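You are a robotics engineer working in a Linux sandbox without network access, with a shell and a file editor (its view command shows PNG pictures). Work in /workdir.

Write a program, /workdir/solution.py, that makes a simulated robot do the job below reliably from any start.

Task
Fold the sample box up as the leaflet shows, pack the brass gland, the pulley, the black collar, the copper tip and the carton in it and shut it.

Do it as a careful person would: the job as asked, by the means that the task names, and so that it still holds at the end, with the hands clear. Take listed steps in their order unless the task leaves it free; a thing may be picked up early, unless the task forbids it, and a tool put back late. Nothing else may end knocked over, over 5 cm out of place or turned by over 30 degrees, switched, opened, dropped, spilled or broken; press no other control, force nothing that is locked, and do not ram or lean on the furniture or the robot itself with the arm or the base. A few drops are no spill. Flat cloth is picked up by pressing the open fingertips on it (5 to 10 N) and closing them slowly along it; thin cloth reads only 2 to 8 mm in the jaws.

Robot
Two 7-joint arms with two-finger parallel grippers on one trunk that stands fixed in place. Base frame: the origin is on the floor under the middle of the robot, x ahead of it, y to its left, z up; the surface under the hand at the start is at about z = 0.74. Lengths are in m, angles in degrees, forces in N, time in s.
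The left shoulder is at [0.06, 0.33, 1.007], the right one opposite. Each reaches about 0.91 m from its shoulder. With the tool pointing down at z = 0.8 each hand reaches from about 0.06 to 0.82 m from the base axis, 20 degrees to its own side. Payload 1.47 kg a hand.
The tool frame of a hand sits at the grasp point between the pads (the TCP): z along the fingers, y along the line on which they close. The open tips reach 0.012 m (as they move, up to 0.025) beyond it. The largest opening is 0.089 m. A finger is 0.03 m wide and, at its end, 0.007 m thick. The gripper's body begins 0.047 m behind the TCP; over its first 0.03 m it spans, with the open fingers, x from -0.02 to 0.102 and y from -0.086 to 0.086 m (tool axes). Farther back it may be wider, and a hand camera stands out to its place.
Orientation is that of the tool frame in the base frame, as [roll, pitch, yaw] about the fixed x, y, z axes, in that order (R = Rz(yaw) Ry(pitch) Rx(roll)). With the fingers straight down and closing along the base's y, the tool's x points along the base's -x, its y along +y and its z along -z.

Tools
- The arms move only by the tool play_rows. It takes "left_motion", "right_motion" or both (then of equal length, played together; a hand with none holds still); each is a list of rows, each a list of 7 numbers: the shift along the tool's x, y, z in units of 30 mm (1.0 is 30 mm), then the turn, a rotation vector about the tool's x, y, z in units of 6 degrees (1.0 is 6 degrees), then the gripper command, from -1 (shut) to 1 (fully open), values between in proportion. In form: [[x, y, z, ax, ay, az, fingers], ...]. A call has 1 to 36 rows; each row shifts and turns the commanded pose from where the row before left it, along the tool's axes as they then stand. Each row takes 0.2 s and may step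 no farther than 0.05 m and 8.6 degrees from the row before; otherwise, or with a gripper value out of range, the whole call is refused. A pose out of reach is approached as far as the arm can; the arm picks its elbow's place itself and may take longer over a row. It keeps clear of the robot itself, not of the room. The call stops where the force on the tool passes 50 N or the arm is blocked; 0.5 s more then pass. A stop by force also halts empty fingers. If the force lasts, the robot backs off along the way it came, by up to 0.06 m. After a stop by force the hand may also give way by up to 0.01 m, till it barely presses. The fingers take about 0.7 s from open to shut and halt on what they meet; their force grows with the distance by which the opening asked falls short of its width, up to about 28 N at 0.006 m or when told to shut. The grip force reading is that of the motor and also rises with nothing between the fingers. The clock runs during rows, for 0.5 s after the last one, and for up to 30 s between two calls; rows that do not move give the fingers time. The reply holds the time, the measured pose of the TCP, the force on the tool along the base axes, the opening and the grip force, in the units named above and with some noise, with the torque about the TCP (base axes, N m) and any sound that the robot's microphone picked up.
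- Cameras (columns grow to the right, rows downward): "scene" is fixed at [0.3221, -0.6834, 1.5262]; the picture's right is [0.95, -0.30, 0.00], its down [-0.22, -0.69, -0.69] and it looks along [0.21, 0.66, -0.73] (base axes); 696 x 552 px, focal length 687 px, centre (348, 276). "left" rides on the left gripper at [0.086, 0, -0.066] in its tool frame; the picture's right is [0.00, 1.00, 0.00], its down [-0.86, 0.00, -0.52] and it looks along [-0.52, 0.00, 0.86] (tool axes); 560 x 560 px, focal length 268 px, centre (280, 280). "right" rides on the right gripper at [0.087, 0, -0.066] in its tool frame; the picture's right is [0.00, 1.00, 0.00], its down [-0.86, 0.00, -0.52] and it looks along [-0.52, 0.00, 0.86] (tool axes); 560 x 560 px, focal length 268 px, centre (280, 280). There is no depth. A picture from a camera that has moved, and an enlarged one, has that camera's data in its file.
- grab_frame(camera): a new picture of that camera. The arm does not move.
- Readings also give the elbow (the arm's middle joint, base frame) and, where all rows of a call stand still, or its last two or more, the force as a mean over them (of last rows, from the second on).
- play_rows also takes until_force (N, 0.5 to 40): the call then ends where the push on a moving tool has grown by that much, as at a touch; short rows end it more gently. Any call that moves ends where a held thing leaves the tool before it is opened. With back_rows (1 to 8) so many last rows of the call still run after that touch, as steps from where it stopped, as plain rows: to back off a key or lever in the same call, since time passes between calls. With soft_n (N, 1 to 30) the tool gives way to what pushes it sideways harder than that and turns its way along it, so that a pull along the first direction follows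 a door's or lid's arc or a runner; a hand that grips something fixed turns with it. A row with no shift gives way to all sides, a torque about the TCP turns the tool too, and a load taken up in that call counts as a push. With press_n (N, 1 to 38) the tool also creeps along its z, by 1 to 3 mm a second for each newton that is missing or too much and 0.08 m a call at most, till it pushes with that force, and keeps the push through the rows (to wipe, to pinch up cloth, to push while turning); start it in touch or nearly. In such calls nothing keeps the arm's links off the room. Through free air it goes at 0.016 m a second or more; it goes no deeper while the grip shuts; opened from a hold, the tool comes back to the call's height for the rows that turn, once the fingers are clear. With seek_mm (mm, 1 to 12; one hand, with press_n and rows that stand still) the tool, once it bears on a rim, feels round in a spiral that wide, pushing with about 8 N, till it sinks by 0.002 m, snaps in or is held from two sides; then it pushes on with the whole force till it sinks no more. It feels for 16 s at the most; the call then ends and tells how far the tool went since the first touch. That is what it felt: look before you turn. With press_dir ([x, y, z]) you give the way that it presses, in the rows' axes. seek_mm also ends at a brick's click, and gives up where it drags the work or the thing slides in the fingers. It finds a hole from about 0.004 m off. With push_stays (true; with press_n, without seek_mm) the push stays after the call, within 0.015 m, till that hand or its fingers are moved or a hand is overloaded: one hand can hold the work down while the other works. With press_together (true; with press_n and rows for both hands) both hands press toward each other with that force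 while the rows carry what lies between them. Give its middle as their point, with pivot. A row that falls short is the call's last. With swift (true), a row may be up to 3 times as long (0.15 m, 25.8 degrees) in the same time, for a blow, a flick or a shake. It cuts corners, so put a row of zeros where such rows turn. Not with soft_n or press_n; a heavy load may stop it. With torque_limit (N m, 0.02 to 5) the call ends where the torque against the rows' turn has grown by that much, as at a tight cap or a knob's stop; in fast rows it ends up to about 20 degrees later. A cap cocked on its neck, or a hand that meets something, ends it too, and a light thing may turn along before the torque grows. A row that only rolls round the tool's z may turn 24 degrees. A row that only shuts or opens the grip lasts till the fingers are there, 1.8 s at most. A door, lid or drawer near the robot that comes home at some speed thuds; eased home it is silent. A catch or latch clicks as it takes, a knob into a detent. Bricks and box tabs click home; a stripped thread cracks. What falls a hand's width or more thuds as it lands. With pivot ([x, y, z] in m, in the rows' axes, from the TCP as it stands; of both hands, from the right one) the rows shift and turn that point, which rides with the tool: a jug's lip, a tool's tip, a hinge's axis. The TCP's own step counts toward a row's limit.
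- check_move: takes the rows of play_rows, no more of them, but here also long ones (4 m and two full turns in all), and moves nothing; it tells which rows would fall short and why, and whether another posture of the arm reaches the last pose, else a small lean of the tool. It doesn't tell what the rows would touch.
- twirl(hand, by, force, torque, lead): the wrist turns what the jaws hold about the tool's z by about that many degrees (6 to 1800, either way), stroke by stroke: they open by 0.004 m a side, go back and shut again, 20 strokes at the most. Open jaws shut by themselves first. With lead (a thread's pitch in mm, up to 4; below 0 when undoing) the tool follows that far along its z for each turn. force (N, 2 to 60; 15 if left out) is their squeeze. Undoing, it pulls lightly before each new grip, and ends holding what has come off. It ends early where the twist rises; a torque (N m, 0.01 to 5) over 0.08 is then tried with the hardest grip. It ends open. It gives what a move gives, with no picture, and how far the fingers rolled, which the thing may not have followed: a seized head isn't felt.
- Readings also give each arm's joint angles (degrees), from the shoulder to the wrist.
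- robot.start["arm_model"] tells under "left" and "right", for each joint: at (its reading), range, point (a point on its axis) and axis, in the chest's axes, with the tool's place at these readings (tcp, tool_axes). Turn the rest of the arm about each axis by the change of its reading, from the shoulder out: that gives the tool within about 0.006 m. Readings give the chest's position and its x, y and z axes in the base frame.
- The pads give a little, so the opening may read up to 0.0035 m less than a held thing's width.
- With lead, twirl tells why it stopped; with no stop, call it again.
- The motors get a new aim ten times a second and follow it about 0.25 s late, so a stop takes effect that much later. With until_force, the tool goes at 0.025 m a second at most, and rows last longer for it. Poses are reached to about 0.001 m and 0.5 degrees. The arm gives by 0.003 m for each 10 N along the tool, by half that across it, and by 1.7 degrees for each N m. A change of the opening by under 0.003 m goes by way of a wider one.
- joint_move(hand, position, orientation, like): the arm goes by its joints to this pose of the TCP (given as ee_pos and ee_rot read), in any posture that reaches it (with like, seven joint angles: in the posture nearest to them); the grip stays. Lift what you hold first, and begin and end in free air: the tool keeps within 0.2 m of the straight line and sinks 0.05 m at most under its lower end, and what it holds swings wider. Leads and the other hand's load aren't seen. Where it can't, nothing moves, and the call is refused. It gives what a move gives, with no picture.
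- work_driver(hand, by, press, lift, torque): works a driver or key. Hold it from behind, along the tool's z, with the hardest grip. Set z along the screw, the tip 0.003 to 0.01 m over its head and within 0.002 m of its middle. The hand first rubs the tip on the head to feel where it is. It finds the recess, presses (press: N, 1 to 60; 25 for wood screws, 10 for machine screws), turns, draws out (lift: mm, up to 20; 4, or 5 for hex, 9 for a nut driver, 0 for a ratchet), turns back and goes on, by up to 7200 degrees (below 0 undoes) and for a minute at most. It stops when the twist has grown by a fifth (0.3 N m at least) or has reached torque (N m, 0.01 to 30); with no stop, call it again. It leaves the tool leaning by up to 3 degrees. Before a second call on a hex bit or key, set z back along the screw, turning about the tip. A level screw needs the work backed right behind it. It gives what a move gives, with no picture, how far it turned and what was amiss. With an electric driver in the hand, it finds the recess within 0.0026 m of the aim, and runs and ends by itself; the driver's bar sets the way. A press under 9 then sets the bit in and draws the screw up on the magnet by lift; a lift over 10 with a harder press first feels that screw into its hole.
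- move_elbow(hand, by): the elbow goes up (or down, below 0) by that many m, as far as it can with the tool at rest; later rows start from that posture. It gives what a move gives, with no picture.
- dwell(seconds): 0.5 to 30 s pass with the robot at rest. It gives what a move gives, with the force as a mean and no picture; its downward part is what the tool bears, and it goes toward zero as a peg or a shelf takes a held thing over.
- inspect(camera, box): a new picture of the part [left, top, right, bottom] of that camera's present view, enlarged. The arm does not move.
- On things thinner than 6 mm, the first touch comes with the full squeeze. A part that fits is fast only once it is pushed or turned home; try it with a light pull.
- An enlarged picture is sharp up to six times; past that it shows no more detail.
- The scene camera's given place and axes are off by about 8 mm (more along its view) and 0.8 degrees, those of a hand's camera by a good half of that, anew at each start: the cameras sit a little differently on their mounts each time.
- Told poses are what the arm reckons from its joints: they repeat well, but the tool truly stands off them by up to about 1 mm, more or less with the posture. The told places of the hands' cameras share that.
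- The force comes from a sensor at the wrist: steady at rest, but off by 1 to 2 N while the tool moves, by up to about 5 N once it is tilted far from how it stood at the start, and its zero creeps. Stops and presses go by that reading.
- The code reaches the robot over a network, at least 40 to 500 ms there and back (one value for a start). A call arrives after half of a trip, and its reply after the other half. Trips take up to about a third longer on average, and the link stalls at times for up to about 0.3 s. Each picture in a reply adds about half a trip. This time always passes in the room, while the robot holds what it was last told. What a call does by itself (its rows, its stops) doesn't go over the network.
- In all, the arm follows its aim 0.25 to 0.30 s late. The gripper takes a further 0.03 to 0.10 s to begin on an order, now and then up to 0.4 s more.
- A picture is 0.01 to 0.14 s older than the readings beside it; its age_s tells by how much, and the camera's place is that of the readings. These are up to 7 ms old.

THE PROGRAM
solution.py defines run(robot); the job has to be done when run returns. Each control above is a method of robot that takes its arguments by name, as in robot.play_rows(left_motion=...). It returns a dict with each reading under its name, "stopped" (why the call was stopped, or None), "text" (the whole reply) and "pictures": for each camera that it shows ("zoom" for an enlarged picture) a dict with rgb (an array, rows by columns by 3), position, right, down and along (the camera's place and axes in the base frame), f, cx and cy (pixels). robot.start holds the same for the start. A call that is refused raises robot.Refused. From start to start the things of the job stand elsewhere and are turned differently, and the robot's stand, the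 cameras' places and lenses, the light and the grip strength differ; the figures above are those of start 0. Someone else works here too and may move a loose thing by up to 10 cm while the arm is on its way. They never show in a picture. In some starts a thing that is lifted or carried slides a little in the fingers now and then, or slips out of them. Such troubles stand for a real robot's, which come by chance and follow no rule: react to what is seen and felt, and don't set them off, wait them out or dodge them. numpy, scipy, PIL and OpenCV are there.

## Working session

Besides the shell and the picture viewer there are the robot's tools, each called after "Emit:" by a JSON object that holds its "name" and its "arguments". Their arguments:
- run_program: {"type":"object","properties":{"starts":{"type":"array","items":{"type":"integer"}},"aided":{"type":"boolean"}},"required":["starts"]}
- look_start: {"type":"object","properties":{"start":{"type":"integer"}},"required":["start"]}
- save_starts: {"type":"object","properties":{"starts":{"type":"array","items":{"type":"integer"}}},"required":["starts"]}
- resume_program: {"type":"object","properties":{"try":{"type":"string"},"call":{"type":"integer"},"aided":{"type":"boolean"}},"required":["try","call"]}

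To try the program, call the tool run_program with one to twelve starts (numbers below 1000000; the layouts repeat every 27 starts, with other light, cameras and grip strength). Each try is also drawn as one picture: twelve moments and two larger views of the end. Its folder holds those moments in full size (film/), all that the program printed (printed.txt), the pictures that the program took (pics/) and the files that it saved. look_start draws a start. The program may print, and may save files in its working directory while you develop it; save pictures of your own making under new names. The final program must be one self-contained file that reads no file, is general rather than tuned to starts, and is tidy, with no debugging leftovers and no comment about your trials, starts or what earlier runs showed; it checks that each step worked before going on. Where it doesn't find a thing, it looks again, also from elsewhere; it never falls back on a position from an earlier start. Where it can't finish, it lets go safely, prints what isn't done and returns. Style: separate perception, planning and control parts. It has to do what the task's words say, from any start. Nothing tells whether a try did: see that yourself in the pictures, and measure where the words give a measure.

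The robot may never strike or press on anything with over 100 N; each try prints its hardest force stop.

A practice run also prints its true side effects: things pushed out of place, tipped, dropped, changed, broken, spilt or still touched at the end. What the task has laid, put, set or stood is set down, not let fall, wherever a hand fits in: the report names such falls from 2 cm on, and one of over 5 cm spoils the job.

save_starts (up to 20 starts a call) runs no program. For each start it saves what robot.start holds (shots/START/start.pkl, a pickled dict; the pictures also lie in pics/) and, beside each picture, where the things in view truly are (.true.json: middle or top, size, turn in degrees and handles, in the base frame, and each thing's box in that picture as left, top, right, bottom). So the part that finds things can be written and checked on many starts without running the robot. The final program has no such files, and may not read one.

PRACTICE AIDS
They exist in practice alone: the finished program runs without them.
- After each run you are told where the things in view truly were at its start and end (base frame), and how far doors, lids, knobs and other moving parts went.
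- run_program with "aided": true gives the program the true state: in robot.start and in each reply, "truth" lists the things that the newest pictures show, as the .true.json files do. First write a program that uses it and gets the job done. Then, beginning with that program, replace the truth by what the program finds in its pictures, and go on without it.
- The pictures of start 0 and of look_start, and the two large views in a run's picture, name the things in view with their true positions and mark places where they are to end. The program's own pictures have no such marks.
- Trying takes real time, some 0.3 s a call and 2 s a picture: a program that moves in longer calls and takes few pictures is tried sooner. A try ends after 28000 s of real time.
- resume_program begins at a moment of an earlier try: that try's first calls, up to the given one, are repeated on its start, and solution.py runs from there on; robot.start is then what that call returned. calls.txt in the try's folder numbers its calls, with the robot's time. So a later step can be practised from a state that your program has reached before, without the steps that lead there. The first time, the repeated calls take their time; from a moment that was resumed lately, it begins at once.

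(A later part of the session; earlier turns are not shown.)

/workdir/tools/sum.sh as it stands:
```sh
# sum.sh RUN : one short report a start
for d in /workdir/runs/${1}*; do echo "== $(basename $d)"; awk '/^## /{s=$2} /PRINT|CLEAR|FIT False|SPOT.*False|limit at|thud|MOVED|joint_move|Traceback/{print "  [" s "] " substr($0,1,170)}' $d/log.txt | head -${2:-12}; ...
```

Emit:
{"name": "run_program", "arguments": {"starts": [29,33,35,36,37,38,39,40], "aided": true}}

```text
start 29: the program ran to its end; ended at 862 s after 468 calls; force stops 0; side effects: none; picture: runs/097_start29/film.png
truly, at the start (base frame, m): sample box middle [0.517, 0.013, 0.741], turned -73.0 degrees; brass gland middle [0.287, 0.233, 0.753], turned -8.0 degrees; sample box inside top [0.518, 0.013, 0.743], turned -73.0 degrees; pulley middle [0.32, 0.313, 0.75], turned 102.0 degrees; black collar middle [0.419, 0.203, 0.749], turned -40.0 degrees; copper tip middle [0.546, -0.398, 0.755], turned -26.0 degrees; carton middle [0.326, -0.368, 0.751], turned 86.0 degrees; sample box right front ear middle [0.459, -0.119, 0.741], turned to -0.0 degrees (shut 90.0, open 0.0); sample box right side middle [0.549, -0.092, 0.741], turned to 0.0 degrees (shut 90.0, open 0.0); sample box inner wall middle [0.38, -0.029, 0.741], turned to 0.0 degrees (shut 90.0, open 0.0); sample box wall top middle [0.404, -0.022, 0.741], turned to -0.0 degrees (shut 90.0, open 0.0); sample box front wall middle [0.429, -0.014, 0.741], turned to -0.0 degrees (shut 90.0, open 0.0); sample box left front ear middle [0.394, 0.089, 0.741], turned to -0.0 degrees (shut 90.0, open 0.0); sample box left side middle [0.484, 0.117, 0.741], turned to 0.0 degrees (shut 90.0, open 0.0); sample box right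 back ear middle [0.636, -0.065, 0.741], turned to 0.0 degrees (shut 90.0, open 0.0); sample box left back ear middle [0.572, 0.144, 0.741], turned to 0.0 degrees (shut 90.0, open 0.0)
truly, at the end (base frame, m): sample box inside top [0.372, 0.06, 0.743], turned -90.0 degrees; sample box left side middle [0.37, 0.146, 0.764], turned to 89.8 degrees (shut 90.0, open 0.0); sample box left lid wing middle [0.375, 0.142, 0.766], turned to 88.7 degrees (shut 90.0, open 0.0); sample box wall top middle [0.304, 0.059, 0.787], turned to 84.2 degrees (shut 90.0, open 0.0); sample box lid middle [0.378, 0.06, 0.783], turned to 95.6 degrees (shut 90.0, open 0.0); sample box inner wall middle [0.308, 0.059, 0.765], turned to 94.8 degrees (shut 90.0, open 0.0); sample box front wall middle [0.301, 0.059, 0.764], turned to 89.4 degrees (shut 90.0, open 0.0); sample box lid flap middle [0.313, 0.059, 0.762], turned to 84.0 degrees (shut 90.0, open 0.0); sample box back wall middle [0.441, 0.06, 0.764], turned to 87.4 degrees (shut 90.0, open 0.0); sample box right side middle [0.371, -0.027, 0.764], turned to 89.9 degrees (shut 90.0, open 0.0); sample box right lid wing middle [0.376, -0.023, 0.766], turned to 88.6 degrees (shut 90.0, open 0.0); leaflet middle [0.704, -0.418, 0.873], turned -91.0 degrees
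truly, parts that move: sample box right front ear turns from 90 (shut) to 0 (open) degrees: -0 at the start, -22 to 172 on the way, 89.6 at the end; sample box right side turns from 90 (shut) to 0 (open) degrees: 0 at the start, 0 to 144.8 on the way, 89.9 at the end; sample box inner wall turns from 90 (shut) to 0 (open) degrees: 0 at the start, 0 to 124.7 on the way, 94.8 at the end; sample box wall top turns from 90 (shut) to 0 (open) degrees: -0 at the start, -0 to 87 on the way, 84.2 at the end; sample box front wall turns from 90 (shut) to 0 (open) degrees: -0 at the start, -0.2 to 90.7 on the way, 89.4 at the end; sample box left front ear turns from 90 (shut) to 0 (open) degrees: -0 at the start, -24.3 to 172 on the way, 89.6 at the end; sample box left side turns from 90 (shut) to 0 (open) degrees: 0 at the start, 0 to 145.7 on the way, 89.8 at the end; sample box right back ear turns from 90 (shut) to 0 (open) degrees: 0 at the start, -21.9 to 172 on the way, 89.4 at the end
make room to fold: the brass gland is not in the fingers
reached 20

start 33: the program ran to its end; ended at 918 s after 505 calls; force stops 0; side effects: none; picture: runs/097_start33/film.png
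truly, at the start (base frame, m): sample box middle [0.576, 0.095, 0.741], turned -116.0 degrees; brass gland middle [0.592, 0.48, 0.753], turned 116.0 degrees; sample box inside top [0.577, 0.094, 0.743], turned -116.0 degrees; pulley middle [0.667, 0.413, 0.75], turned 156.0 degrees; black collar middle [0.51, 0.449, 0.749], turned 164.0 degrees; copper tip middle [0.617, -0.111, 0.755], turned 107.0 degrees; carton middle [0.53, -0.196, 0.751], turned -13.0 degrees; sample box right side middle [0.528, -0.004, 0.741], turned to 0.0 degrees (shut 90.0, open 0.0); sample box right front ear middle [0.443, 0.037, 0.741], turned to -0.0 degrees (shut 90.0, open 0.0); sample box right back ear middle [0.611, -0.043, 0.741], turned to 0.0 degrees (shut 90.0, open 0.0); sample box front wall middle [0.493, 0.135, 0.741], turned to -0.0 degrees (shut 90.0, open 0.0); sample box wall top middle [0.47, 0.146, 0.741], turned to -0.0 degrees (shut 90.0, open 0.0); sample box inner wall middle [0.447, 0.157, 0.741], turned to 0.0 degrees (shut 90.0, open 0.0); sample box back wall middle [0.658, 0.055, 0.741], turned to -0.0 degrees (shut 90.0, open 0.0); sample box right lid wing middle [0.696, -0.073, 0.741], turned to 0.0 degrees (shut 90.0, open 0.0); sample box left front ear middle [0.538, 0.234, 0.741], turned to -0.0 degrees (shut 90.0, open 0.0)
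truly, at the end (base frame, m): sample box inside top [0.462, 0.082, 0.743], turned -90.0 degrees; sample box left side middle [0.46, 0.169, 0.764], turned to 89.8 degrees (shut 90.0, open 0.0); sample box left lid wing middle [0.465, 0.165, 0.766], turned to 88.4 degrees (shut 90.0, open 0.0); sample box wall top middle [0.394, 0.082, 0.787], turned to 81.7 degrees (shut 90.0, open 0.0); sample box front wall middle [0.391, 0.082, 0.764], turned to 89.4 degrees (shut 90.0, open 0.0); sample box inner wall middle [0.398, 0.082, 0.765], turned to 97.4 degrees (shut 90.0, open 0.0); sample box lid flap middle [0.403, 0.082, 0.762], turned to 83.8 degrees (shut 90.0, open 0.0); sample box lid middle [0.468, 0.082, 0.783], turned to 95.6 degrees (shut 90.0, open 0.0); sample box back wall middle [0.531, 0.083, 0.764], turned to 87.4 degrees (shut 90.0, open 0.0); sample box right side middle [0.461, -0.004, 0.764], turned to 89.7 degrees (shut 90.0, open 0.0); sample box right lid wing middle [0.466, 0.0, 0.766], turned to 88.7 degrees (shut 90.0, open 0.0)
truly, parts that move: sample box right side turns from 90 (shut) to 0 (open) degrees: 0 at the start, 0 to 145.7 on the way, 89.7 at the end; sample box right front ear turns from 90 (shut) to 0 (open) degrees: -0 at the start, -24.1 to 172 on the way, 89.6 at the end; sample box right back ear turns from 90 (shut) to 0 (open) degrees: 0 at the start, -24.1 to 172 on the way, 89.4 at the end; sample box front wall turns from 90 (shut) to 0 (open) degrees: -0 at the start, -0.2 to 90.7 on the way, 89.4 at the end; sample box wall top turns from 90 (shut) to 0 (open) degrees: -0 at the start, -0 to 86.8 on the way, 81.7 at the end; sample box inner wall turns from 90 (shut) to 0 (open) degrees: 0 at the start, 0 to 128.8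 on the way, 97.4 at the end; sample box back wall turns from 90 (shut) to 0 (open) degrees: -0 at the start, -0.2 to 90.6 on the way, 87.4 at the end; sample box right lid wing turns from 90 (shut) to 0 (open) degrees: 0 at the start, 0 to 172 on the way, 88.7 at the end
pack the black collar: the black collar left the fingers
reached 20

start 35: the program ran to its end; ended at 957 s after 523 calls; force stops 0; side effects: none; picture: runs/097_start35/film.png
truly, at the start (base frame, m): sample box middle [0.499, -0.075, 0.741], turned -72.0 degrees; brass gland middle [0.608, 0.189, 0.753], turned -46.0 degrees; sample box inside top [0.501, -0.074, 0.743], turned -72.0 degrees; pulley middle [0.719, 0.24, 0.75], turned -64.0 degrees; black collar middle [0.434, 0.157, 0.749], turned 171.0 degrees; copper tip middle [0.562, -0.314, 0.755], turned 97.0 degrees; carton middle [0.704, -0.203, 0.751], turned -93.0 degrees; sample box right front ear middle [0.444, -0.208, 0.741], turned to -0.0 degrees (shut 90.0, open 0.0); sample box right side middle [0.534, -0.178, 0.741], turned to 0.0 degrees (shut 90.0, open 0.0); sample box front wall middle [0.412, -0.103, 0.741], turned to -0.0 degrees (shut 90.0, open 0.0); sample box wall top middle [0.387, -0.112, 0.741], turned to -0.0 degrees (shut 90.0, open 0.0); sample box inner wall middle [0.363, -0.12, 0.741], turned to 0.0 degrees (shut 90.0, open 0.0); sample box right back ear middle [0.62, -0.149, 0.741], turned to 0.0 degrees (shut 90.0, open 0.0); sample box back wall middle [0.586, -0.046, 0.741], turned to -0.0 degrees (shut 90.0, open 0.0); sample box left side middle [0.465, 0.029, 0.741], turned to 0.0 degrees (shut 90.0, open 0.0); sample box left front ear middle [0.375, -0.001, 0.741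], turned to -0.0 degrees (shut 90.0, open 0.0)
truly, at the end (base frame, m): sample box inside top [0.406, 0.011, 0.743], turned -90.0 degrees; sample box left side middle [0.404, 0.098, 0.764], turned to 89.7 degrees (shut 90.0, open 0.0); sample box left lid wing middle [0.409, 0.093, 0.766], turned to 88.6 degrees (shut 90.0, open 0.0); sample box right side middle [0.405, -0.076, 0.764], turned to 89.7 degrees (shut 90.0, open 0.0); sample box right lid wing middle [0.41, -0.072, 0.766], turned to 88.4 degrees (shut 90.0, open 0.0); sample box wall top middle [0.338, 0.011, 0.787], turned to 82.2 degrees (shut 90.0, open 0.0); sample box inner wall middle [0.342, 0.011, 0.765], turned to 96.8 degrees (shut 90.0, open 0.0); sample box front wall middle [0.335, 0.011, 0.764], turned to 89.4 degrees (shut 90.0, open 0.0); sample box lid middle [0.412, 0.011, 0.783], turned to 95.6 degrees (shut 90.0, open 0.0); sample box lid flap middle [0.347, 0.011, 0.762], turned to 84.0 degrees (shut 90.0, open 0.0); sample box back wall middle [0.475, 0.011, 0.764], turned to 87.4 degrees (shut 90.0, open 0.0)
truly, parts that move: sample box right front ear turns from 90 (shut) to 0 (open) degrees: -0 at the start, -23.8 to 172 on the way, 89.6 at the end; sample box right side turns from 90 (shut) to 0 (open) degrees: 0 at the start, 0 to 145.6 on the way, 89.7 at the end; sample box front wall turns from 90 (shut) to 0 (open) degrees: -0 at the start, -0.2 to 90.7 on the way, 89.4 at the end; sample box wall top turns from 90 (shut) to 0 (open) degrees: -0 at the start, -0 to 87.1 on the way, 82.2 at the end; sample box inner wall turns from 90 (shut) to 0 (open) degrees: 0 at the start, 0 to 126.4 on the way, 96.8 at the end; sample box right back ear turns from 90 (shut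) to 0 (open) degrees: 0 at the start, -23.7 to 172 on the way, 89.4 at the end; sample box back wall turns from 90 (shut) to 0 (open) degrees: -0 at the start, -0.3 to 90.6 on the way, 87.4 at the end; sample box left side turns from 90 (shut) to 0 (open) degrees: 0 at the start, -0.1 to 145.6 on the way, 89.7 at the end
pack the pulley: the pulley left the fingers
reached 20

start 36: the program ran to its end; ended at 1059 s after 555 calls; force stops 4, the hardest at 50 N; side effects: none; picture: runs/097_start36/film.png
truly, at the start (base frame, m): sample box middle [0.595, 0.017, 0.741], turned -58.0 degrees; brass gland middle [0.461, 0.175, 0.753], turned -93.0 degrees; sample box inside top [0.596, 0.018, 0.743], turned -58.0 degrees; pulley middle [0.309, 0.086, 0.75], turned 33.0 degrees; black collar middle [0.554, 0.241, 0.749], turned 77.0 degrees; copper tip middle [0.448, -0.405, 0.755], turned -139.0 degrees; carton middle [0.343, -0.214, 0.751], turned 59.0 degrees; sample box left front ear middle [0.457, 0.059, 0.741], turned to -0.0 degrees (shut 90.0, open 0.0); sample box left side middle [0.537, 0.109, 0.741], turned to 0.0 degrees (shut 90.0, open 0.0); sample box inner wall middle [0.474, -0.059, 0.741], turned to 0.0 degrees (shut 90.0, open 0.0); sample box wall top middle [0.495, -0.046, 0.741], turned to -0.0 degrees (shut 90.0, open 0.0); sample box right front ear middle [0.573, -0.126, 0.741], turned to -0.0 degrees (shut 90.0, open 0.0); sample box left back ear middle [0.615, 0.157, 0.741], turned to 0.0 degrees (shut 90.0, open 0.0); sample box front wall middle [0.517, -0.032, 0.741], turned to -0.0 degrees (shut 90.0, open 0.0); sample box right side middle [0.653, -0.076, 0.741], turned to 0.0 degrees (shut 90.0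, open 0.0); sample box left lid wing middle [0.696, 0.197, 0.741], turned to 0.0 degrees (shut 90.0, open 0.0)
truly, at the end (base frame, m): sample box inside top [0.373, 0.019, 0.743], turned -89.0 degrees; sample box left side middle [0.37, 0.106, 0.764], turned to 90.1 degrees (shut 90.0, open 0.0); sample box left lid wing middle [0.375, 0.102, 0.766], turned to 89.0 degrees (shut 90.0, open 0.0); sample box right side middle [0.372, -0.067, 0.764], turned to 89.7 degrees (shut 90.0, open 0.0); sample box right lid wing middle [0.377, -0.063, 0.766], turned to 88.8 degrees (shut 90.0, open 0.0); sample box wall top middle [0.305, 0.018, 0.787], turned to 82.5 degrees (shut 90.0, open 0.0); sample box lid middle [0.378, 0.019, 0.783], turned to 95.6 degrees (shut 90.0, open 0.0); sample box inner wall middle [0.309, 0.018, 0.765], turned to 96.6 degrees (shut 90.0, open 0.0); sample box front wall middle [0.301, 0.018, 0.764], turned to 89.4 degrees (shut 90.0, open 0.0); sample box lid flap middle [0.313, 0.018, 0.762], turned to 84.0 degrees (shut 90.0, open 0.0); sample box back wall middle [0.441, 0.02, 0.764], turned to 87.4 degrees (shut 90.0, open 0.0)
truly, parts that move: sample box left front ear turns from 90 (shut) to 0 (open) degrees: -0 at the start, -23.8 to 172 on the way, 89.6 at the end; sample box left side turns from 90 (shut) to 0 (open) degrees: 0 at the start, -0.1 to 145.6 on the way, 90.1 at the end; sample box inner wall turns from 90 (shut) to 0 (open) degrees: 0 at the start, 0 to 125.8 on the way, 96.6 at the end; sample box wall top turns from 90 (shut) to 0 (open) degrees: -0 at the start, -0 to 86.2 on the way, 82.5 at the end; sample box right front ear turns from 90 (shut) to 0 (open) degrees: -0 at the start, -24.4 to 172 on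 the way, 89.6 at the end; sample box left back ear turns from 90 (shut) to 0 (open) degrees: 0 at the start, -23.8 to 172 on the way, 89.4 at the end; sample box front wall turns from 90 (shut) to 0 (open) degrees: -0 at the start, -0.2 to 90.7 on the way, 89.4 at the end; sample box right side turns from 90 (shut) to 0 (open) degrees: 0 at the start, 0 to 145.8 on the way, 89.7 at the end
make room to fold: the pulley left the fingers
make room to fold: the brass gland left the fingers
fold the left ears in: stopped in row 6 (left hand): the force on the tool passed its limit at 50 N (the readings are from after the stop); the commanded pose is now the measured one
fold the left ears in: stopped in row 6 (left hand): the force on the tool passed its limit at 50 N (the readings are from after the stop); the commanded pose is now the measured one
fold the left ears in: stopped in row 6 (left hand): the force on the tool passed its limit at 50 N (the readings are from after the stop); the commanded pose is now the measured one
fold the left ears in: stopped in row 6 (left hand): the force on the tool passed its limit at 50 N (the readings are from after the stop); the commanded pose is now the measured one
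pack the brass gland: the brass gland left the fingers
reached 20

start 37: the program ran to its end; ended at 902 s after 492 calls; force stops 0; side effects: none; picture: runs/097_start37/film.png
truly, at the start (base frame, m): sample box middle [0.534, 0.008, 0.741], turned -63.0 degrees; brass gland middle [0.562, 0.24, 0.753], turned 164.0 degrees; sample box inside top [0.536, 0.009, 0.743], turned -63.0 degrees; pulley middle [0.661, 0.232, 0.75], turned 63.0 degrees; black collar middle [0.624, 0.312, 0.749], turned -145.0 degrees; copper tip middle [0.591, -0.231, 0.755], turned 36.0 degrees; carton middle [0.44, -0.292, 0.751], turned -45.0 degrees; sample box left back ear middle [0.567, 0.147, 0.741], turned to 0.0 degrees (shut 90.0, open 0.0); sample box left side middle [0.485, 0.106, 0.741], turned to 0.0 degrees (shut 90.0, open 0.0); sample box inner wall middle [0.406, -0.056, 0.741], turned to 0.0 degrees (shut 90.0, open 0.0); sample box wall top middle [0.429, -0.045, 0.741], turned to -0.0 degrees (shut 90.0, open 0.0); sample box left lid wing middle [0.652, 0.178, 0.741], turned to 0.0 degrees (shut 90.0, open 0.0); sample box front wall middle [0.452, -0.033, 0.741], turned to -0.0 degrees (shut 90.0, open 0.0); sample box left front ear middle [0.401, 0.063, 0.741], turned to -0.0 degrees (shut 90.0, open 0.0); sample box right front ear middle [0.499, -0.131, 0.741], turned to -0.0 degrees (shut 90.0, open 0.0); sample box back wall middle [0.616, 0.05, 0.741], turned to -0.0 degrees (shut 90.0, open 0.0)
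truly, at the end (base frame, m): sample box inside top [0.411, 0.069, 0.743], turned -91.0 degrees; sample box left side middle [0.41, 0.155, 0.764], turned to 89.7 degrees (shut 90.0, open 0.0); sample box left lid wing middle [0.415, 0.151, 0.766], turned to 88.7 degrees (shut 90.0, open 0.0); sample box wall top middle [0.343, 0.07, 0.787], turned to 81.8 degrees (shut 90.0, open 0.0); sample box inner wall middle [0.347, 0.07, 0.765], turned to 97.2 degrees (shut 90.0, open 0.0); sample box front wall middle [0.34, 0.07, 0.764], turned to 89.4 degrees (shut 90.0, open 0.0); sample box lid flap middle [0.351, 0.069, 0.762], turned to 84.0 degrees (shut 90.0, open 0.0); sample box lid middle [0.416, 0.069, 0.783], turned to 95.6 degrees (shut 90.0, open 0.0); sample box back wall middle [0.479, 0.068, 0.764], turned to 87.4 degrees (shut 90.0, open 0.0); sample box right side middle [0.408, -0.018, 0.764], turned to 89.7 degrees (shut 90.0, open 0.0)
truly, parts that move: sample box left back ear turns from 90 (shut) to 0 (open) degrees: 0 at the start, -24.5 to 172 on the way, 89.4 at the end; sample box left side turns from 90 (shut) to 0 (open) degrees: 0 at the start, 0 to 145.9 on the way, 89.7 at the end; sample box inner wall turns from 90 (shut) to 0 (open) degrees: 0 at the start, 0 to 126.6 on the way, 97.2 at the end; sample box wall top turns from 90 (shut) to 0 (open) degrees: -0 at the start, -0 to 86 on the way, 81.8 at the end; sample box left lid wing turns from 90 (shut) to 0 (open) degrees: 0 at the start, 0 to 172 on the way, 88.7 at the end; sample box front wall turns from 90 (shut) to 0 (open) degrees: -0 at the start, -0.1 to 90.7 on the way, 89.4 at the end; sample box left front ear turns from 90 (shut) to 0 (open) degrees: -0 at the start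, -24.5 to 172 on the way, 89.6 at the end; sample box right front ear turns from 90 (shut) to 0 (open) degrees: -0 at the start, -22.9 to 172 on the way, 89.6 at the end
pack the black collar: the black collar is not in the fingers
reached 20

start 38: the program ran to its end; ended at 815 s after 447 calls; force stops 0; side effects: none; picture: runs/097_start38/film.png
truly, at the start (base frame, m): sample box middle [0.503, 0.021, 0.741], turned -101.0 degrees; brass gland middle [0.526, 0.219, 0.753], turned -54.0 degrees; sample box inside top [0.505, 0.02, 0.743], turned -101.0 degrees; pulley middle [0.592, 0.44, 0.75], turned -177.0 degrees; black collar middle [0.609, 0.278, 0.749], turned 46.0 degrees; copper tip middle [0.416, -0.266, 0.755], turned 46.0 degrees; carton middle [0.558, -0.275, 0.751], turned 36.0 degrees; sample box right side middle [0.483, -0.087, 0.741], turned to 0.0 degrees (shut 90.0, open 0.0); sample box right front ear middle [0.39, -0.069, 0.741], turned to -0.0 degrees (shut 90.0, open 0.0); sample box left side middle [0.523, 0.128, 0.741], turned to 0.0 degrees (shut 90.0, open 0.0); sample box right back ear middle [0.572, -0.103, 0.741], turned to 0.0 degrees (shut 90.0, open 0.0); sample box left back ear middle [0.613, 0.111, 0.741], turned to 0.0 degrees (shut 90.0, open 0.0); sample box front wall middle [0.413, 0.038, 0.741], turned to -0.0 degrees (shut 90.0, open 0.0); sample box left front ear middle [0.43, 0.145, 0.741], turned to -0.0 degrees (shut 90.0, open 0.0); sample box wall top middle [0.387, 0.043, 0.741], turned to -0.0 degrees (shut 90.0, open 0.0); sample box inner wall middle [0.362, 0.047, 0.741], turned to 0.0 degrees (shut 90.0, open 0.0)
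truly, at the end (base frame, m): sample box left side middle [0.366, 0.105, 0.764], turned to 89.8 degrees (shut 90.0, open 0.0); sample box left lid wing middle [0.372, 0.101, 0.766], turned to 88.2 degrees (shut 90.0, open 0.0); sample box right side middle [0.37, -0.068, 0.764], turned to 89.8 degrees (shut 90.0, open 0.0); sample box wall top middle [0.302, 0.017, 0.787], turned to 82.4 degrees (shut 90.0, open 0.0); sample box lid middle [0.375, 0.019, 0.783], turned to 95.6 degrees (shut 90.0, open 0.0); sample box inner wall middle [0.306, 0.017, 0.765], turned to 96.6 degrees (shut 90.0, open 0.0); sample box front wall middle [0.299, 0.017, 0.764], turned to 89.4 degrees (shut 90.0, open 0.0); sample box lid flap middle [0.311, 0.017, 0.762], turned to 84.0 degrees (shut 90.0, open 0.0); sample box back wall middle [0.438, 0.02, 0.764], turned to 87.4 degrees (shut 90.0, open 0.0)
truly, parts that move: sample box right side turns from 90 (shut) to 0 (open) degrees: 0 at the start, 0 to 145.6 on the way, 89.8 at the end; sample box right front ear turns from 90 (shut) to 0 (open) degrees: -0 at the start, -24.1 to 172 on the way, 89.6 at the end; sample box left side turns from 90 (shut) to 0 (open) degrees: 0 at the start, 0 to 145.7 on the way, 89.8 at the end; sample box right back ear turns from 90 (shut) to 0 (open) degrees: 0 at the start, -24.1 to 172 on the way, 89.4 at the end; sample box left back ear turns from 90 (shut) to 0 (open) degrees: 0 at the start, -24.4 to 172 on the way, 89.4 at the end; sample box front wall turns from 90 (shut) to 0 (open) degrees: -0 at the start, -0.2 to 90.7 on the way, 89.4 at the end; sample box left front ear turns from 90 (shut) to 0 (open) degrees: -0 at the start, -24.4 to 172 on the way, 89.6 at the end; sample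 box wall top turns from 90 (shut) to 0 (open) degrees: -0 at the start, -0 to 86.1 on the way, 82.4 at the end
reached 20

start 39: the program ran to its end; ended at 879 s after 482 calls; force stops 0; side effects: none; picture: runs/097_start39/film.png
truly, at the start (base frame, m): sample box middle [0.436, 0.088, 0.741], turned -83.0 degrees; brass gland middle [0.49, 0.272, 0.753], turned 50.0 degrees; sample box inside top [0.438, 0.088, 0.743], turned -83.0 degrees; pulley middle [0.32, 0.292, 0.75], turned -107.0 degrees; black collar middle [0.297, 0.221, 0.749], turned -157.0 degrees; copper tip middle [0.415, -0.13, 0.755], turned -26.0 degrees; carton middle [0.44, -0.298, 0.751], turned 91.0 degrees; sample box right side middle [0.449, -0.02, 0.741], turned to 0.0 degrees (shut 90.0, open 0.0); sample box right front ear middle [0.355, -0.032, 0.741], turned to -0.0 degrees (shut 90.0, open 0.0); sample box right back ear middle [0.539, -0.009, 0.741], turned to 0.0 degrees (shut 90.0, open 0.0); sample box left side middle [0.423, 0.196, 0.741], turned to 0.0 degrees (shut 90.0, open 0.0); sample box left back ear middle [0.513, 0.207, 0.741], turned to 0.0 degrees (shut 90.0, open 0.0); sample box left front ear middle [0.329, 0.185, 0.741], turned to -0.0 degrees (shut 90.0, open 0.0); sample box front wall middle [0.345, 0.077, 0.741], turned to -0.0 degrees (shut 90.0, open 0.0); sample box right lid wing middle [0.628, 0.012, 0.741], turned to 0.0 degrees (shut 90.0, open 0.0); sample box wall top middle [0.319, 0.074, 0.741], turned to -0.0 degrees (shut 90.0, open 0.0)
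truly, at the end (base frame, m): sample box inside top [0.374, 0.148, 0.743], turned -89.0 degrees; sample box left side middle [0.371, 0.234, 0.764], turned to 89.8 degrees (shut 90.0, open 0.0); sample box left lid wing middle [0.376, 0.23, 0.766], turned to 88.7 degrees (shut 90.0, open 0.0); sample box wall top middle [0.306, 0.147, 0.787], turned to 84.1 degrees (shut 90.0, open 0.0); sample box lid middle [0.379, 0.148, 0.783], turned to 95.6 degrees (shut 90.0, open 0.0); sample box inner wall middle [0.31, 0.147, 0.765], turned to 94.9 degrees (shut 90.0, open 0.0); sample box front wall middle [0.303, 0.147, 0.764], turned to 89.4 degrees (shut 90.0, open 0.0); sample box lid flap middle [0.314, 0.147, 0.762], turned to 84.0 degrees (shut 90.0, open 0.0); sample box back wall middle [0.442, 0.148, 0.764], turned to 87.4 degrees (shut 90.0, open 0.0); sample box right lid wing middle [0.378, 0.065, 0.766], turned to 89.1 degrees (shut 90.0, open 0.0); sample box right side middle [0.373, 0.061, 0.764], turned to 89.8 degrees (shut 90.0, open 0.0); leaflet middle [0.741, -0.307, 0.873], turned -79.0 degrees
truly, parts that move: sample box right side turns from 90 (shut) to 0 (open) degrees: 0 at the start, 0 to 145.5 on the way, 89.8 at the end; sample box right front ear turns from 90 (shut) to 0 (open) degrees: -0 at the start, -23.9 to 172 on the way, 89.6 at the end; sample box right back ear turns from 90 (shut) to 0 (open) degrees: 0 at the start, -23.9 to 172 on the way, 89.4 at the end; sample box left side turns from 90 (shut) to 0 (open) degrees: 0 at the start, -0.1 to 145.7 on the way, 89.8 at the end; sample box left back ear turns from 90 (shut) to 0 (open) degrees: 0 at the start, -24.1 to 172 on the way, 89.4 at the end; sample box left front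 ear turns from 90 (shut) to 0 (open) degrees: -0 at the start, -24.1 to 172 on the way, 89.6 at the end; sample box front wall turns from 90 (shut) to 0 (open) degrees: -0 at the start, -0.1 to 90.7 on the way, 89.4 at the end; sample box right lid wing turns from 90 (shut) to 0 (open) degrees: 0 at the start, 0 to 172 on the way, 89.1 at the end
reached 20

start 40: the program ran to its end; ended at 964 s after 521 calls; force stops 0; side effects: none; picture: runs/097_start40/film.png
truly, at the start (base frame, m): sample box middle [0.599, -0.067, 0.741], turned -73.0 degrees; brass gland middle [0.643, 0.357, 0.753], turned -108.0 degrees; sample box inside top [0.601, -0.067, 0.743], turned -73.0 degrees; pulley middle [0.499, 0.159, 0.75], turned 112.0 degrees; black collar middle [0.394, 0.138, 0.749], turned -75.0 degrees; copper tip middle [0.647, -0.228, 0.755], turned -119.0 degrees; carton middle [0.46, -0.284, 0.751], turned 92.0 degrees; sample box right front ear middle [0.54, -0.199, 0.741], turned to -0.0 degrees (shut 90.0, open 0.0); sample box inner wall middle [0.462, -0.109, 0.741], turned to 0.0 degrees (shut 90.0, open 0.0); sample box wall top middle [0.486, -0.101, 0.741], turned to -0.0 degrees (shut 90.0, open 0.0); sample box front wall middle [0.511, -0.094, 0.741], turned to -0.0 degrees (shut 90.0, open 0.0); sample box left back ear middle [0.655, 0.063, 0.741], turned to 0.0 degrees (shut 90.0, open 0.0); sample box left side middle [0.567, 0.037, 0.741], turned to 0.0 degrees (shut 90.0, open 0.0); sample box right side middle [0.631, -0.172, 0.741], turned to 0.0 degrees (shut 90.0, open 0.0); sample box left lid wing middle [0.744, 0.08, 0.741], turned to 0.0 degrees (shut 90.0, open 0.0); sample box left front ear middle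 [0.477, 0.01, 0.741], turned to -0.0 degrees (shut 90.0, open 0.0)
truly, at the end (base frame, m): sample box inside top [0.405, 0.012, 0.743], turned -90.0 degrees; sample box left side middle [0.402, 0.098, 0.764], turned to 89.9 degrees (shut 90.0, open 0.0); sample box left lid wing middle [0.407, 0.094, 0.767], turned to 88.3 degrees (shut 90.0, open 0.0); sample box right side middle [0.404, -0.075, 0.764], turned to 89.7 degrees (shut 90.0, open 0.0); sample box right lid wing middle [0.409, -0.071, 0.767], turned to 88.6 degrees (shut 90.0, open 0.0); sample box wall top middle [0.337, 0.011, 0.787], turned to 82.3 degrees (shut 90.0, open 0.0); sample box lid middle [0.41, 0.012, 0.784], turned to 95.0 degrees (shut 90.0, open 0.0); sample box inner wall middle [0.341, 0.011, 0.765], turned to 96.7 degrees (shut 90.0, open 0.0); sample box front wall middle [0.334, 0.011, 0.764], turned to 89.4 degrees (shut 90.0, open 0.0); sample box lid flap middle [0.345, 0.011, 0.763], turned to 84.6 degrees (shut 90.0, open 0.0); sample box back wall middle [0.473, 0.012, 0.764], turned to 87.3 degrees (shut 90.0, open 0.0)
truly, parts that move: sample box right front ear turns from 90 (shut) to 0 (open) degrees: -0 at the start, -24.6 to 172 on the way, 89.6 at the end; sample box inner wall turns from 90 (shut) to 0 (open) degrees: 0 at the start, 0 to 125.6 on the way, 96.7 at the end; sample box wall top turns from 90 (shut) to 0 (open) degrees: -0 at the start, -0 to 86.4 on the way, 82.3 at the end; sample box front wall turns from 90 (shut) to 0 (open) degrees: -0 at the start, -0.2 to 90.7 on the way, 89.4 at the end; sample box left back ear turns from 90 (shut) to 0 (open) degrees: 0 at the start, -23.4 to 172 on the way, 89.4 at the end; sample box left side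 turns from 90 (shut) to 0 (open) degrees: 0 at the start, -0.1 to 145.4 on the way, 89.9 at the end; sample box right side turns from 90 (shut) to 0 (open) degrees: 0 at the start, 0 to 145.8 on the way, 89.7 at the end; sample box left lid wing turns from 90 (shut) to 0 (open) degrees: 0 at the start, 0 to 172 on the way, 88.3 at the end
pack the copper tip: the copper tip left the fingers
reached 20
```

```bash
cd /workdir && rm -rf keep/src_v3 && cp -r src keep/src_v3; grep -H -B1 "left the fingers\|not in the fingers" runs/097*/log.txt | grep -v "^--\|PRINT" | sed 's/runs\///;s/\/log.txt//;s/box([^)]*)//' | cut -c1-150; grep -H "MOVED" runs/097*/log.txt | grep -v "sample box" | sed 's/runs\///;s/\/log.txt//' | cut -c1-100; sed -n '/^## 5/,/^## 6/p' runs/097_start36/log.txt | cut -c1-190 | head -40
```

```text
097_start29-33 59s L(288,233,5)g0.0      
097_start33-373 694s L(-4,-50,64)g30.1 LEFT-TOOL    held[-161.1  -38.6   55. ] t0 
097_start35-351 662s L(69,185,65)g38.7 LEFT-TOOL    held[198.3 -37.4  56.4] t0 
097_start36-28 60s L(313,250,59)g38.7 J[3,-27,17,168,12,39,-36] LEFT-TOOL    held[31.8 31.7 48.8] t0 
097_start36-39 76s L(459,175,63)g29.3 F(-1,2,2) LEFT-TOOL    held[ 0.2 -4.8 49.7] t0 
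097_start36-462 895s L(86,228,62)g28.4 LEFT-TOOL    held[  6.7 -64.   49.3] t0 
097_start37-378 709s L(216,246,6)g0.0      
097_start40-427 801s R(-23,33,67)g19.5 LEFT-TOOL    held[  9.5 191.5  52.9] t0 
097_start29:   MOVED brass gland [  4. -66.   0.] tilt 0
097_start33:   MOVED copper tip [-59.  -2.   0.] tilt 0
097_start36:   MOVED pulley [ 26. -41.   0.] tilt 0
097_start37:   MOVED black collar [-23. -36.   0.] tilt 1
097_start39:   MOVED pulley [13. 44.  0.] tilt 0
097_start39:   MOVED pulley [13. 43.  0.] tilt 0
## 5 fold the left ears in (resume at call 154)
155 284s L(0,130,130)g48.4 R(-0,-131,130)g0.0    box(1,-0;-0.1)  
156 286s R(-0,-50,7)g0.0    box(1,-0;-0.1)  
157 288s R(-2,-51,3)g0.0 F(-0,1,24)  P21  box(1,-0;-0.1)  
158 290s L(-116,145,25)g48.4 F(-1,1,4) stopped in row 6 (left hand): the force on the tool passed its limit at 50 N (the readings   box(1,-0;-0.0)  
PRINT fold the left ears in: stopped in row 6 (left hand): the force on the tool passed its limit at 50 N (the readings are from after the stop); the commanded pose is now the measured one
159 292s L(-117,145,149)g47.5    box(1,1;0.1)  
160 293s R(-4,-53,160)g0.0    box(1,-0;0.1)  
161 295s L(-117,145,149)g47.5 R(-5,-125,160)g0.0    box(1,-0;0.1)  
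162 298s L(30,150,127)g87.6 R(31,-149,128)g87.6    box(1,-0;-0.1)  
   FIT True a [0.96] [442.4  20.3   1. ] {'left side': 77, 'right side': 75}  box(1,-0;-0.1)
165 303s L(0,129,131)g48.0 R(-0,-130,130)g0.0    box(1,-0;0.1)  
166 305s R(0,-50,7)g0.0    box(1,-0;0.1)  
167 308s R(-2,-51,3)g0.0 F(0,1,24)  P21  box(1,-0;0.2)  
168 310s L(-116,144,25)g48.0 F(-0,-1,2) stopped in row 6 (left hand): the force on the tool passed its limit at 50 N (the readings   box(1,-0;-0.0)  
PRINT fold the left ears in: stopped in row 6 (left hand): the force on the tool passed its limit at 50 N (the readings are from after the stop); the commanded pose is now the measured one
169 311s L(-117,144,149)g48.0    box(1,-0;-0.1)  
170 313s R(-4,-53,160)g0.0    box(1,-0;-0.0)  
171 314s L(-117,144,149)g48.0 R(-5,-125,159)g0.0    box(1,-0;-0.0)  
172 318s L(31,150,127)g88.4 R(31,-149,129)g88.4    box(1,-0;0.0)  
   FIT True a [0.94] [442.3  20.2   0.9] {'left side': 77, 'right side': 75}  box(1,-0;0.1)
175 323s L(1,129,131)g48.0 R(-1,-130,129)g0.0    box(1,-0;-0.0)  
176 325s R(0,-49,7)g0.0    box(1,-0;-0.0)  
177 327s R(-1,-51,3)g0.0 F(1,2,23)  P21  box(1,-0;-0.0)  
178 329s L(-118,144,25)g52.4 F(-1,-0,3) J[45,-10,-17,165,14,22,18] stopped in row 6 (left hand): the force on the tool passed its limit at 50 N (the readings   box(-0,-0;-0.0)  
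PRINT fold the left ears in: stopped in row 6 (left hand): the force on the tool passed its limit at 50 N (the readings are from after the stop); the commanded pose is now the measured one
179 330s L(-117,145,27)g66.0    box(1,-0;-0.0)  
180 332s L(-117,145,149)g66.0    box(1,-0;-0.0)  
181 334s R(-4,-54,160)g0.0    box(1,-0;-0.0)  
182 335s L(-117,145,149)g66.0 R(-4,-124,160)g0.0    box(1,-0;-0.0)  
183 338s L(30,150,126)g86.0 R(31,-150,127)g87.6    box(1,-0;0.1)  
   FIT True a [0.96] [442.4  19.8   0.9] {'left side': 77, 'right side': 75}  box(1,0;0.1)
186 344s L(0,130,131)g50.8 R(1,-130,130)g0.0    box(1,0;-0.0)  
187 346s R(1,-49,7)g0.0    box(1,0;-0.0)  
188 348s R(-0,-50,3)g0.0 F(2,2,23)  P21  box(1,0;-0.0)  
189 350s L(-118,144,25)g55.2 F(-0,0,4) stopped in row 6 (left hand): the force on the tool passed its limit at 50 N (the readings  rbe=94 box(-0,0;-0.0)  
PRINT fold the left ears in: stopped in row 6 (left hand): the force on the tool passed its limit at 50 N (the readings are from after the stop); the commanded pose is now the measured one
190 352s L(-118,145,29)g69.3    box(1,0;-0.0)  
191 353s L(-117,145,149)g69.3   lfe=-6 box(1,0;-0.0)  
192 355s R(-3,-53,161)g0.0    box(1,0;-0.0)  
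```

```bash
cd /workdir && for f in runs/*/log.txt; do awk -v f=$(basename $(dirname $f)) '/^## /{s=$2} /^[0-9]+ [0-9]+s /{if(pend){print f" ["s"] "pend" | prev: "substr(last,1,50)" | now: "substr($0,1,50); pend=""}; last=$0} /MOVED/ && !/sample box/{pend=$0}' $f; done | sed 's/   */ /g' | cut -c1-190 | tail -32; grep -h "MOVED sample box" runs/09[067]*/log.txt | awk '$NF==0' | head
```

```text
070_start7 [17] MOVED brass gland [-67. -48. 0.] tilt 0 | prev: 398 794s L(122,208,76)g55.9 box(-1,1;-0.1) | now: 400 796s L(121,208,150)g55.9 box(-1,1;-0.2) 
072_start13 [1] MOVED pulley [ 43. -22. 0.] tilt 0 | prev: 12 30s L(340,226,327)g88.8 box(0,1;0.1) | now: 13 36s L(500,158,75)g72.8 box(0,1;0.1) 
072_start13 [1] MOVED pulley [ 39. -20. 0.] tilt 0 | prev: 13 36s L(500,158,75)g72.8 box(0,1;0.1) | now: 15 38s L(501,158,150)g72.8 box(0,1;0.1) 
088_start17 [1] MOVED pulley [ 4. 15. 0.] tilt 0 | prev: 78 171s L(523,225,2)g0.0 F(-6,2,16) R(506,13,3)g0. | now: 79 179s L(660,258,2)g0.0 F(-5,5,16) R(500,119,3)g0
090_start14 [1] MOVED brass gland [ 3. 42. 0.] tilt 0 | prev: 25 52s L(753,133,76)g54.8 box(0,-1;-0.1) | now: 27 53s L(750,136,55)g54.8 box(0,-1;-0.1) 
090_start14 [1] MOVED brass gland [ 4. 51. 0.] tilt 0 | prev: 27 53s L(750,136,55)g54.8 box(0,-1;-0.1) | now: 28 56s L(750,136,7)g54.8 box(0,-1;-0.1) 
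090_start17 [1] MOVED pulley [41. -1. 0.] tilt 0 | prev: 32 77s L(643,435,150)g43.3 box(1,3;0.1) | now: 33 80s L(520,297,75)g72.0 box(1,3;0.1) 
090_start17 [1] MOVED pulley [20. 0. 0.] tilt 0 | prev: 33 80s L(520,297,75)g72.0 box(1,3;0.1) | now: 35 82s L(520,297,150)g72.0 box(1,3;0.1) 
092_start15 [] MOVED carton [-18. -30. 0.] tilt 0 | prev: 46 88s L(567,31,3)g0.0 F(-8,4,20) R(572,-195,3)g0. | now: 47 96s L(571,23,2)g0.0 F(2,-7,19) R(576,-201,3)g0.
094_start15 [] MOVED brass gland [-43. 26. 0.] tilt 0 | prev: 28 62s L(653,340,150)g44.0 box(1,0;-0.0) | now: 29 65s L(562,166,75)g54.0 box(1,0;0.1) 
094_start15 [] MOVED brass gland [-23. 14. 0.] tilt 0 | prev: 29 65s L(562,166,75)g54.0 box(1,0;0.1) | now: 31 66s L(562,167,150)g54.0 box(1,0;0.1) 
096_start30 [5] MOVED black collar [ 87. -35. 0.] tilt 0 | prev: 133 270s R(-0,-51,4)g0.0 F(3,1,23) P21 box(-1,-1 | now: 134 272s L(-117,145,17)g47.5 J[16,1,2,154,21,24,-1
096_start31 [14] MOVED pulley [ 29. -43. 0.] tilt 1 | prev: 335 658s L(116,291,319)g60.5 J[1,-4,3,103,0,81,4] | now: 336 660s L(-25,221,75)g72.5 box(1,0;-0.0) 
097_start29 [1] MOVED brass gland [ 4. -66. 0.] tilt 0 | prev: 31 55s L(288,233,55)g55.9 box(1,0;0.0) | now: 32 57s L(288,234,8)g55.9 box(1,0;0.0) 
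097_start33 [1] MOVED copper tip [-59. -2. 0.] tilt 0 | prev: 12 26s R(340,-225,327)g89.0 box(1,-1;-0.2) | now: 13 31s R(618,-109,75)g54.1 box(1,-1;-0.3) 
097_start36 [5] MOVED pulley [ 26. -41. 0.] tilt 0 | prev: 200 372s L(-116,145,17)g52.8 F(1,1,4) J[77,-12,-53 | now: 201 376s L(-47,89,26)g7.7 F(-5,2,3) lfe=172 ls=8
097_start37 [16] MOVED black collar [-23. -36. 0.] tilt 1 | prev: 374 704s L(214,245,77)g64.4 box(-1,0;0.6) | now: 376 705s L(216,246,56)g64.4 box(-1,0;0.6) 
097_start39 [1] MOVED pulley [13. 44. 0.] tilt 0 | prev: 29 60s L(492,380,150)g44.1 box(0,-1;-0.1) | now: 30 63s L(321,292,75)g71.9 box(0,-1;-0.1) 
097_start39 [1] MOVED pulley [13. 43. 0.] tilt 0 | prev: 30 63s L(321,292,75)g71.9 box(0,-1;-0.1) | now: 32 64s L(321,292,150)g71.9 box(0,-1;-0.1) 
   MOVED sample box [ -9.   0. -33.] tilt 0
   MOVED sample box [ -8.   0. -33.] tilt 0
   MOVED sample box [ -8.  -1. -32.] tilt 0
   MOVED sample box [-60.   0. -70.] tilt 0
   MOVED sample box [ -9.   0. -33.] tilt 0
   MOVED sample box [ -9.  -1. -33.] tilt 0
   MOVED sample box [ -9.   0. -32.] tilt 0
   MOVED sample box [ -9.   1. -34.] tilt 0
   MOVED sample box [ -9.   0. -33.] tilt 0
   MOVED sample box [ -8.   0. -33.] tilt 0
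```

```bash
cd /workdir && grep -E "SPOT black|stations|MOVED black" runs/096_start30/log.txt | cut -c1-220; grep -B2 -A3 "MOVED black" runs/096_start30/log.txt | cut -c1-150;  sed -n '/^## 1 /,/^## 2/p' runs/096_start30/log.txt | grep touch | cut -c1-100; sed -n '/^## 1 /,/^## 2/p' runs/097_start36/log.txt | sed -n 12,32p | cut -c1-140; grep "SPOT pulley" runs/097_start36/log.txt
```

```text
   SPOT black collar True [435.4 267.3   0. ] n31 a0.97 err [1.4 0.3 0. ] tilt 0
   table [ 332. 1008. -648.  644.] stations [array([512.,  60.,   0.]), array([390.,  70.,   0.]), array([407.,  70.,   0.])] obst [(array([ 680., -508.]), array([ 976., -176.])), (array([ 724., -624.]), array([ 868., -4
   MOVED black collar [ 87. -35.   0.] tilt 0
   SPOT black collar True [522.9 231.7   0. ] n72 a1.00 err [0.9 0.7 0. ] tilt 0
   SPOT black collar True [524.1 231.1   0. ] n54 a0.87 err [2.1 0.1 0. ] tilt 0
   SPOT black collar True [406.7  12.9   0. ] n11 a0.25 err [ 0.7 -1.1  0. ] tilt 0
   SPOT black collar True [406.7  12.9   0. ] n1 a0.02 err [ 0.7 -1.1  0. ] tilt 0
   SPOT black collar True [406.7  12.9   0. ] n2 a0.05 err [ 0.7 -1.1  0. ] tilt 0
132 268s R(0,-50,7)g0.0    box(-1,-1;-0.1)  
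133 270s R(-0,-51,4)g0.0 F(3,1,23)  P21  box(-1,-1;-0.1)  
   MOVED black collar [ 87. -35.   0.] tilt 0
134 272s L(-117,145,17)g47.5 J[16,1,2,154,21,24,-1]    box(-1,-1;-0.1)  
135 275s L(-46,88,26)g7.6 F(-3,-0,0)   lfe=172 ls=80 box(-1,-1;-0.1)  
136 277s L(-46,88,26)g7.6 F(-3,0,2)    box(-1,-1;-0.3)  
24 60s L(392,352,4)g37.0 F(-0,0,2) touch   box(-1,1;-0.3) held[-0.3  0.2 -8.7] t0 
25 56s L(309,86,7)g46.9    box(1,-1;-0.3)  
26 57s L(309,86,7)g46.9    box(1,-1;-0.3)  
27 58s L(308,85,65)g46.9    box(1,-1;-0.3) held[ 0.3  0.  -3.4] t0 
28 60s L(313,250,59)g38.7 J[3,-27,17,168,12,39,-36] LEFT-TOOL   box(1,-1;-0.3) held[31.8 31.7 48.8] t0 
PRINT make room to fold: the pulley left the fingers
29 62s L(313,250,150)g38.7    box(1,-1;-0.3) held[ 31.6  31.9 140.1] t0 
30 63s R(331,-331,179)g62.0    box(1,-1;-0.3) held[ -18.2 -536.3  168.5] t0 
31 65s L(313,250,150)g38.7    box(1,-1;-0.3)  
32 67s L(461,175,75)g55.7    box(1,-1;-0.3)  
   SPOT brass gland True [459.4 173.9  -2.6] n48 a0.98 err [-1.6 -1.1  0.4] tilt 0
34 68s L(459,174,55)g55.7    box(1,-1;-0.3)  
35 71s L(459,174,7)g55.7    box(1,-1;-0.3)  
36 72s L(459,174,5)g36.7    box(1,-1;-0.3)  
37 74s L(459,174,5)g36.7    box(1,-1;-0.3)  
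38 75s L(459,174,62)g31.2    box(1,-1;-0.3) held[-1.2 -8.3 42.8] t21 
39 76s L(459,175,63)g29.3 F(-1,2,2) LEFT-TOOL   box(1,-1;-0.3) held[ 0.2 -4.8 49.7] t0 
PRINT make room to fold: the brass gland left the fingers
40 77s L(459,174,150)g29.3    box(1,-1;-0.3) held[ -0.2  -6.4 136.7] t0 
41 78s R(331,-331,179)g62.0    box(1,-1;-0.3) held[ 127.7 -511.1  165. ] t0 
42 80s L(459,174,150)g29.3    box(1,-1;-0.3)  
43 82s L(459,174,74)g56.1    box(1,-1;-0.3)  
   SPOT pulley True [309.6  85.7  -0. ] n39 a1.00 err [ 0.6 -0.3 -0. ] tilt 0
   SPOT pulley True [307.6  85.9  -0. ] n60 a1.00 err [-1.4 -0.1 -0. ] tilt 0
   SPOT pulley True [339.1 153.2  -0. ] n69 a0.70 err [ 0.1 -0.8 -0. ] tilt 0
   SPOT pulley True [338.3 152.6  -0. ] n51 a0.96 err [-0.7 -1.4 -0. ] tilt 0
   SPOT pulley True [340.1  -1.9  -0. ] n39 a0.85 err [-0.9 -0.9 -0. ] tilt 0
   SPOT pulley True [340.3  -1.3  -0. ] n42 a0.84 err [-0.7 -0.3 -0. ] tilt 0
   SPOT pulley True [340.3  -1.6  -0. ] n32 a0.62 err [-0.7 -0.6 -0. ] tilt 0
   SPOT pulley True [340.5  -1.4  -0. ] n30 a0.70 err [-0.5 -0.4 -0. ] tilt 0
   SPOT pulley True [340.9  -1.5  -0. ] n29 a0.63 err [-0.1 -0.5 -0. ] tilt 0
```

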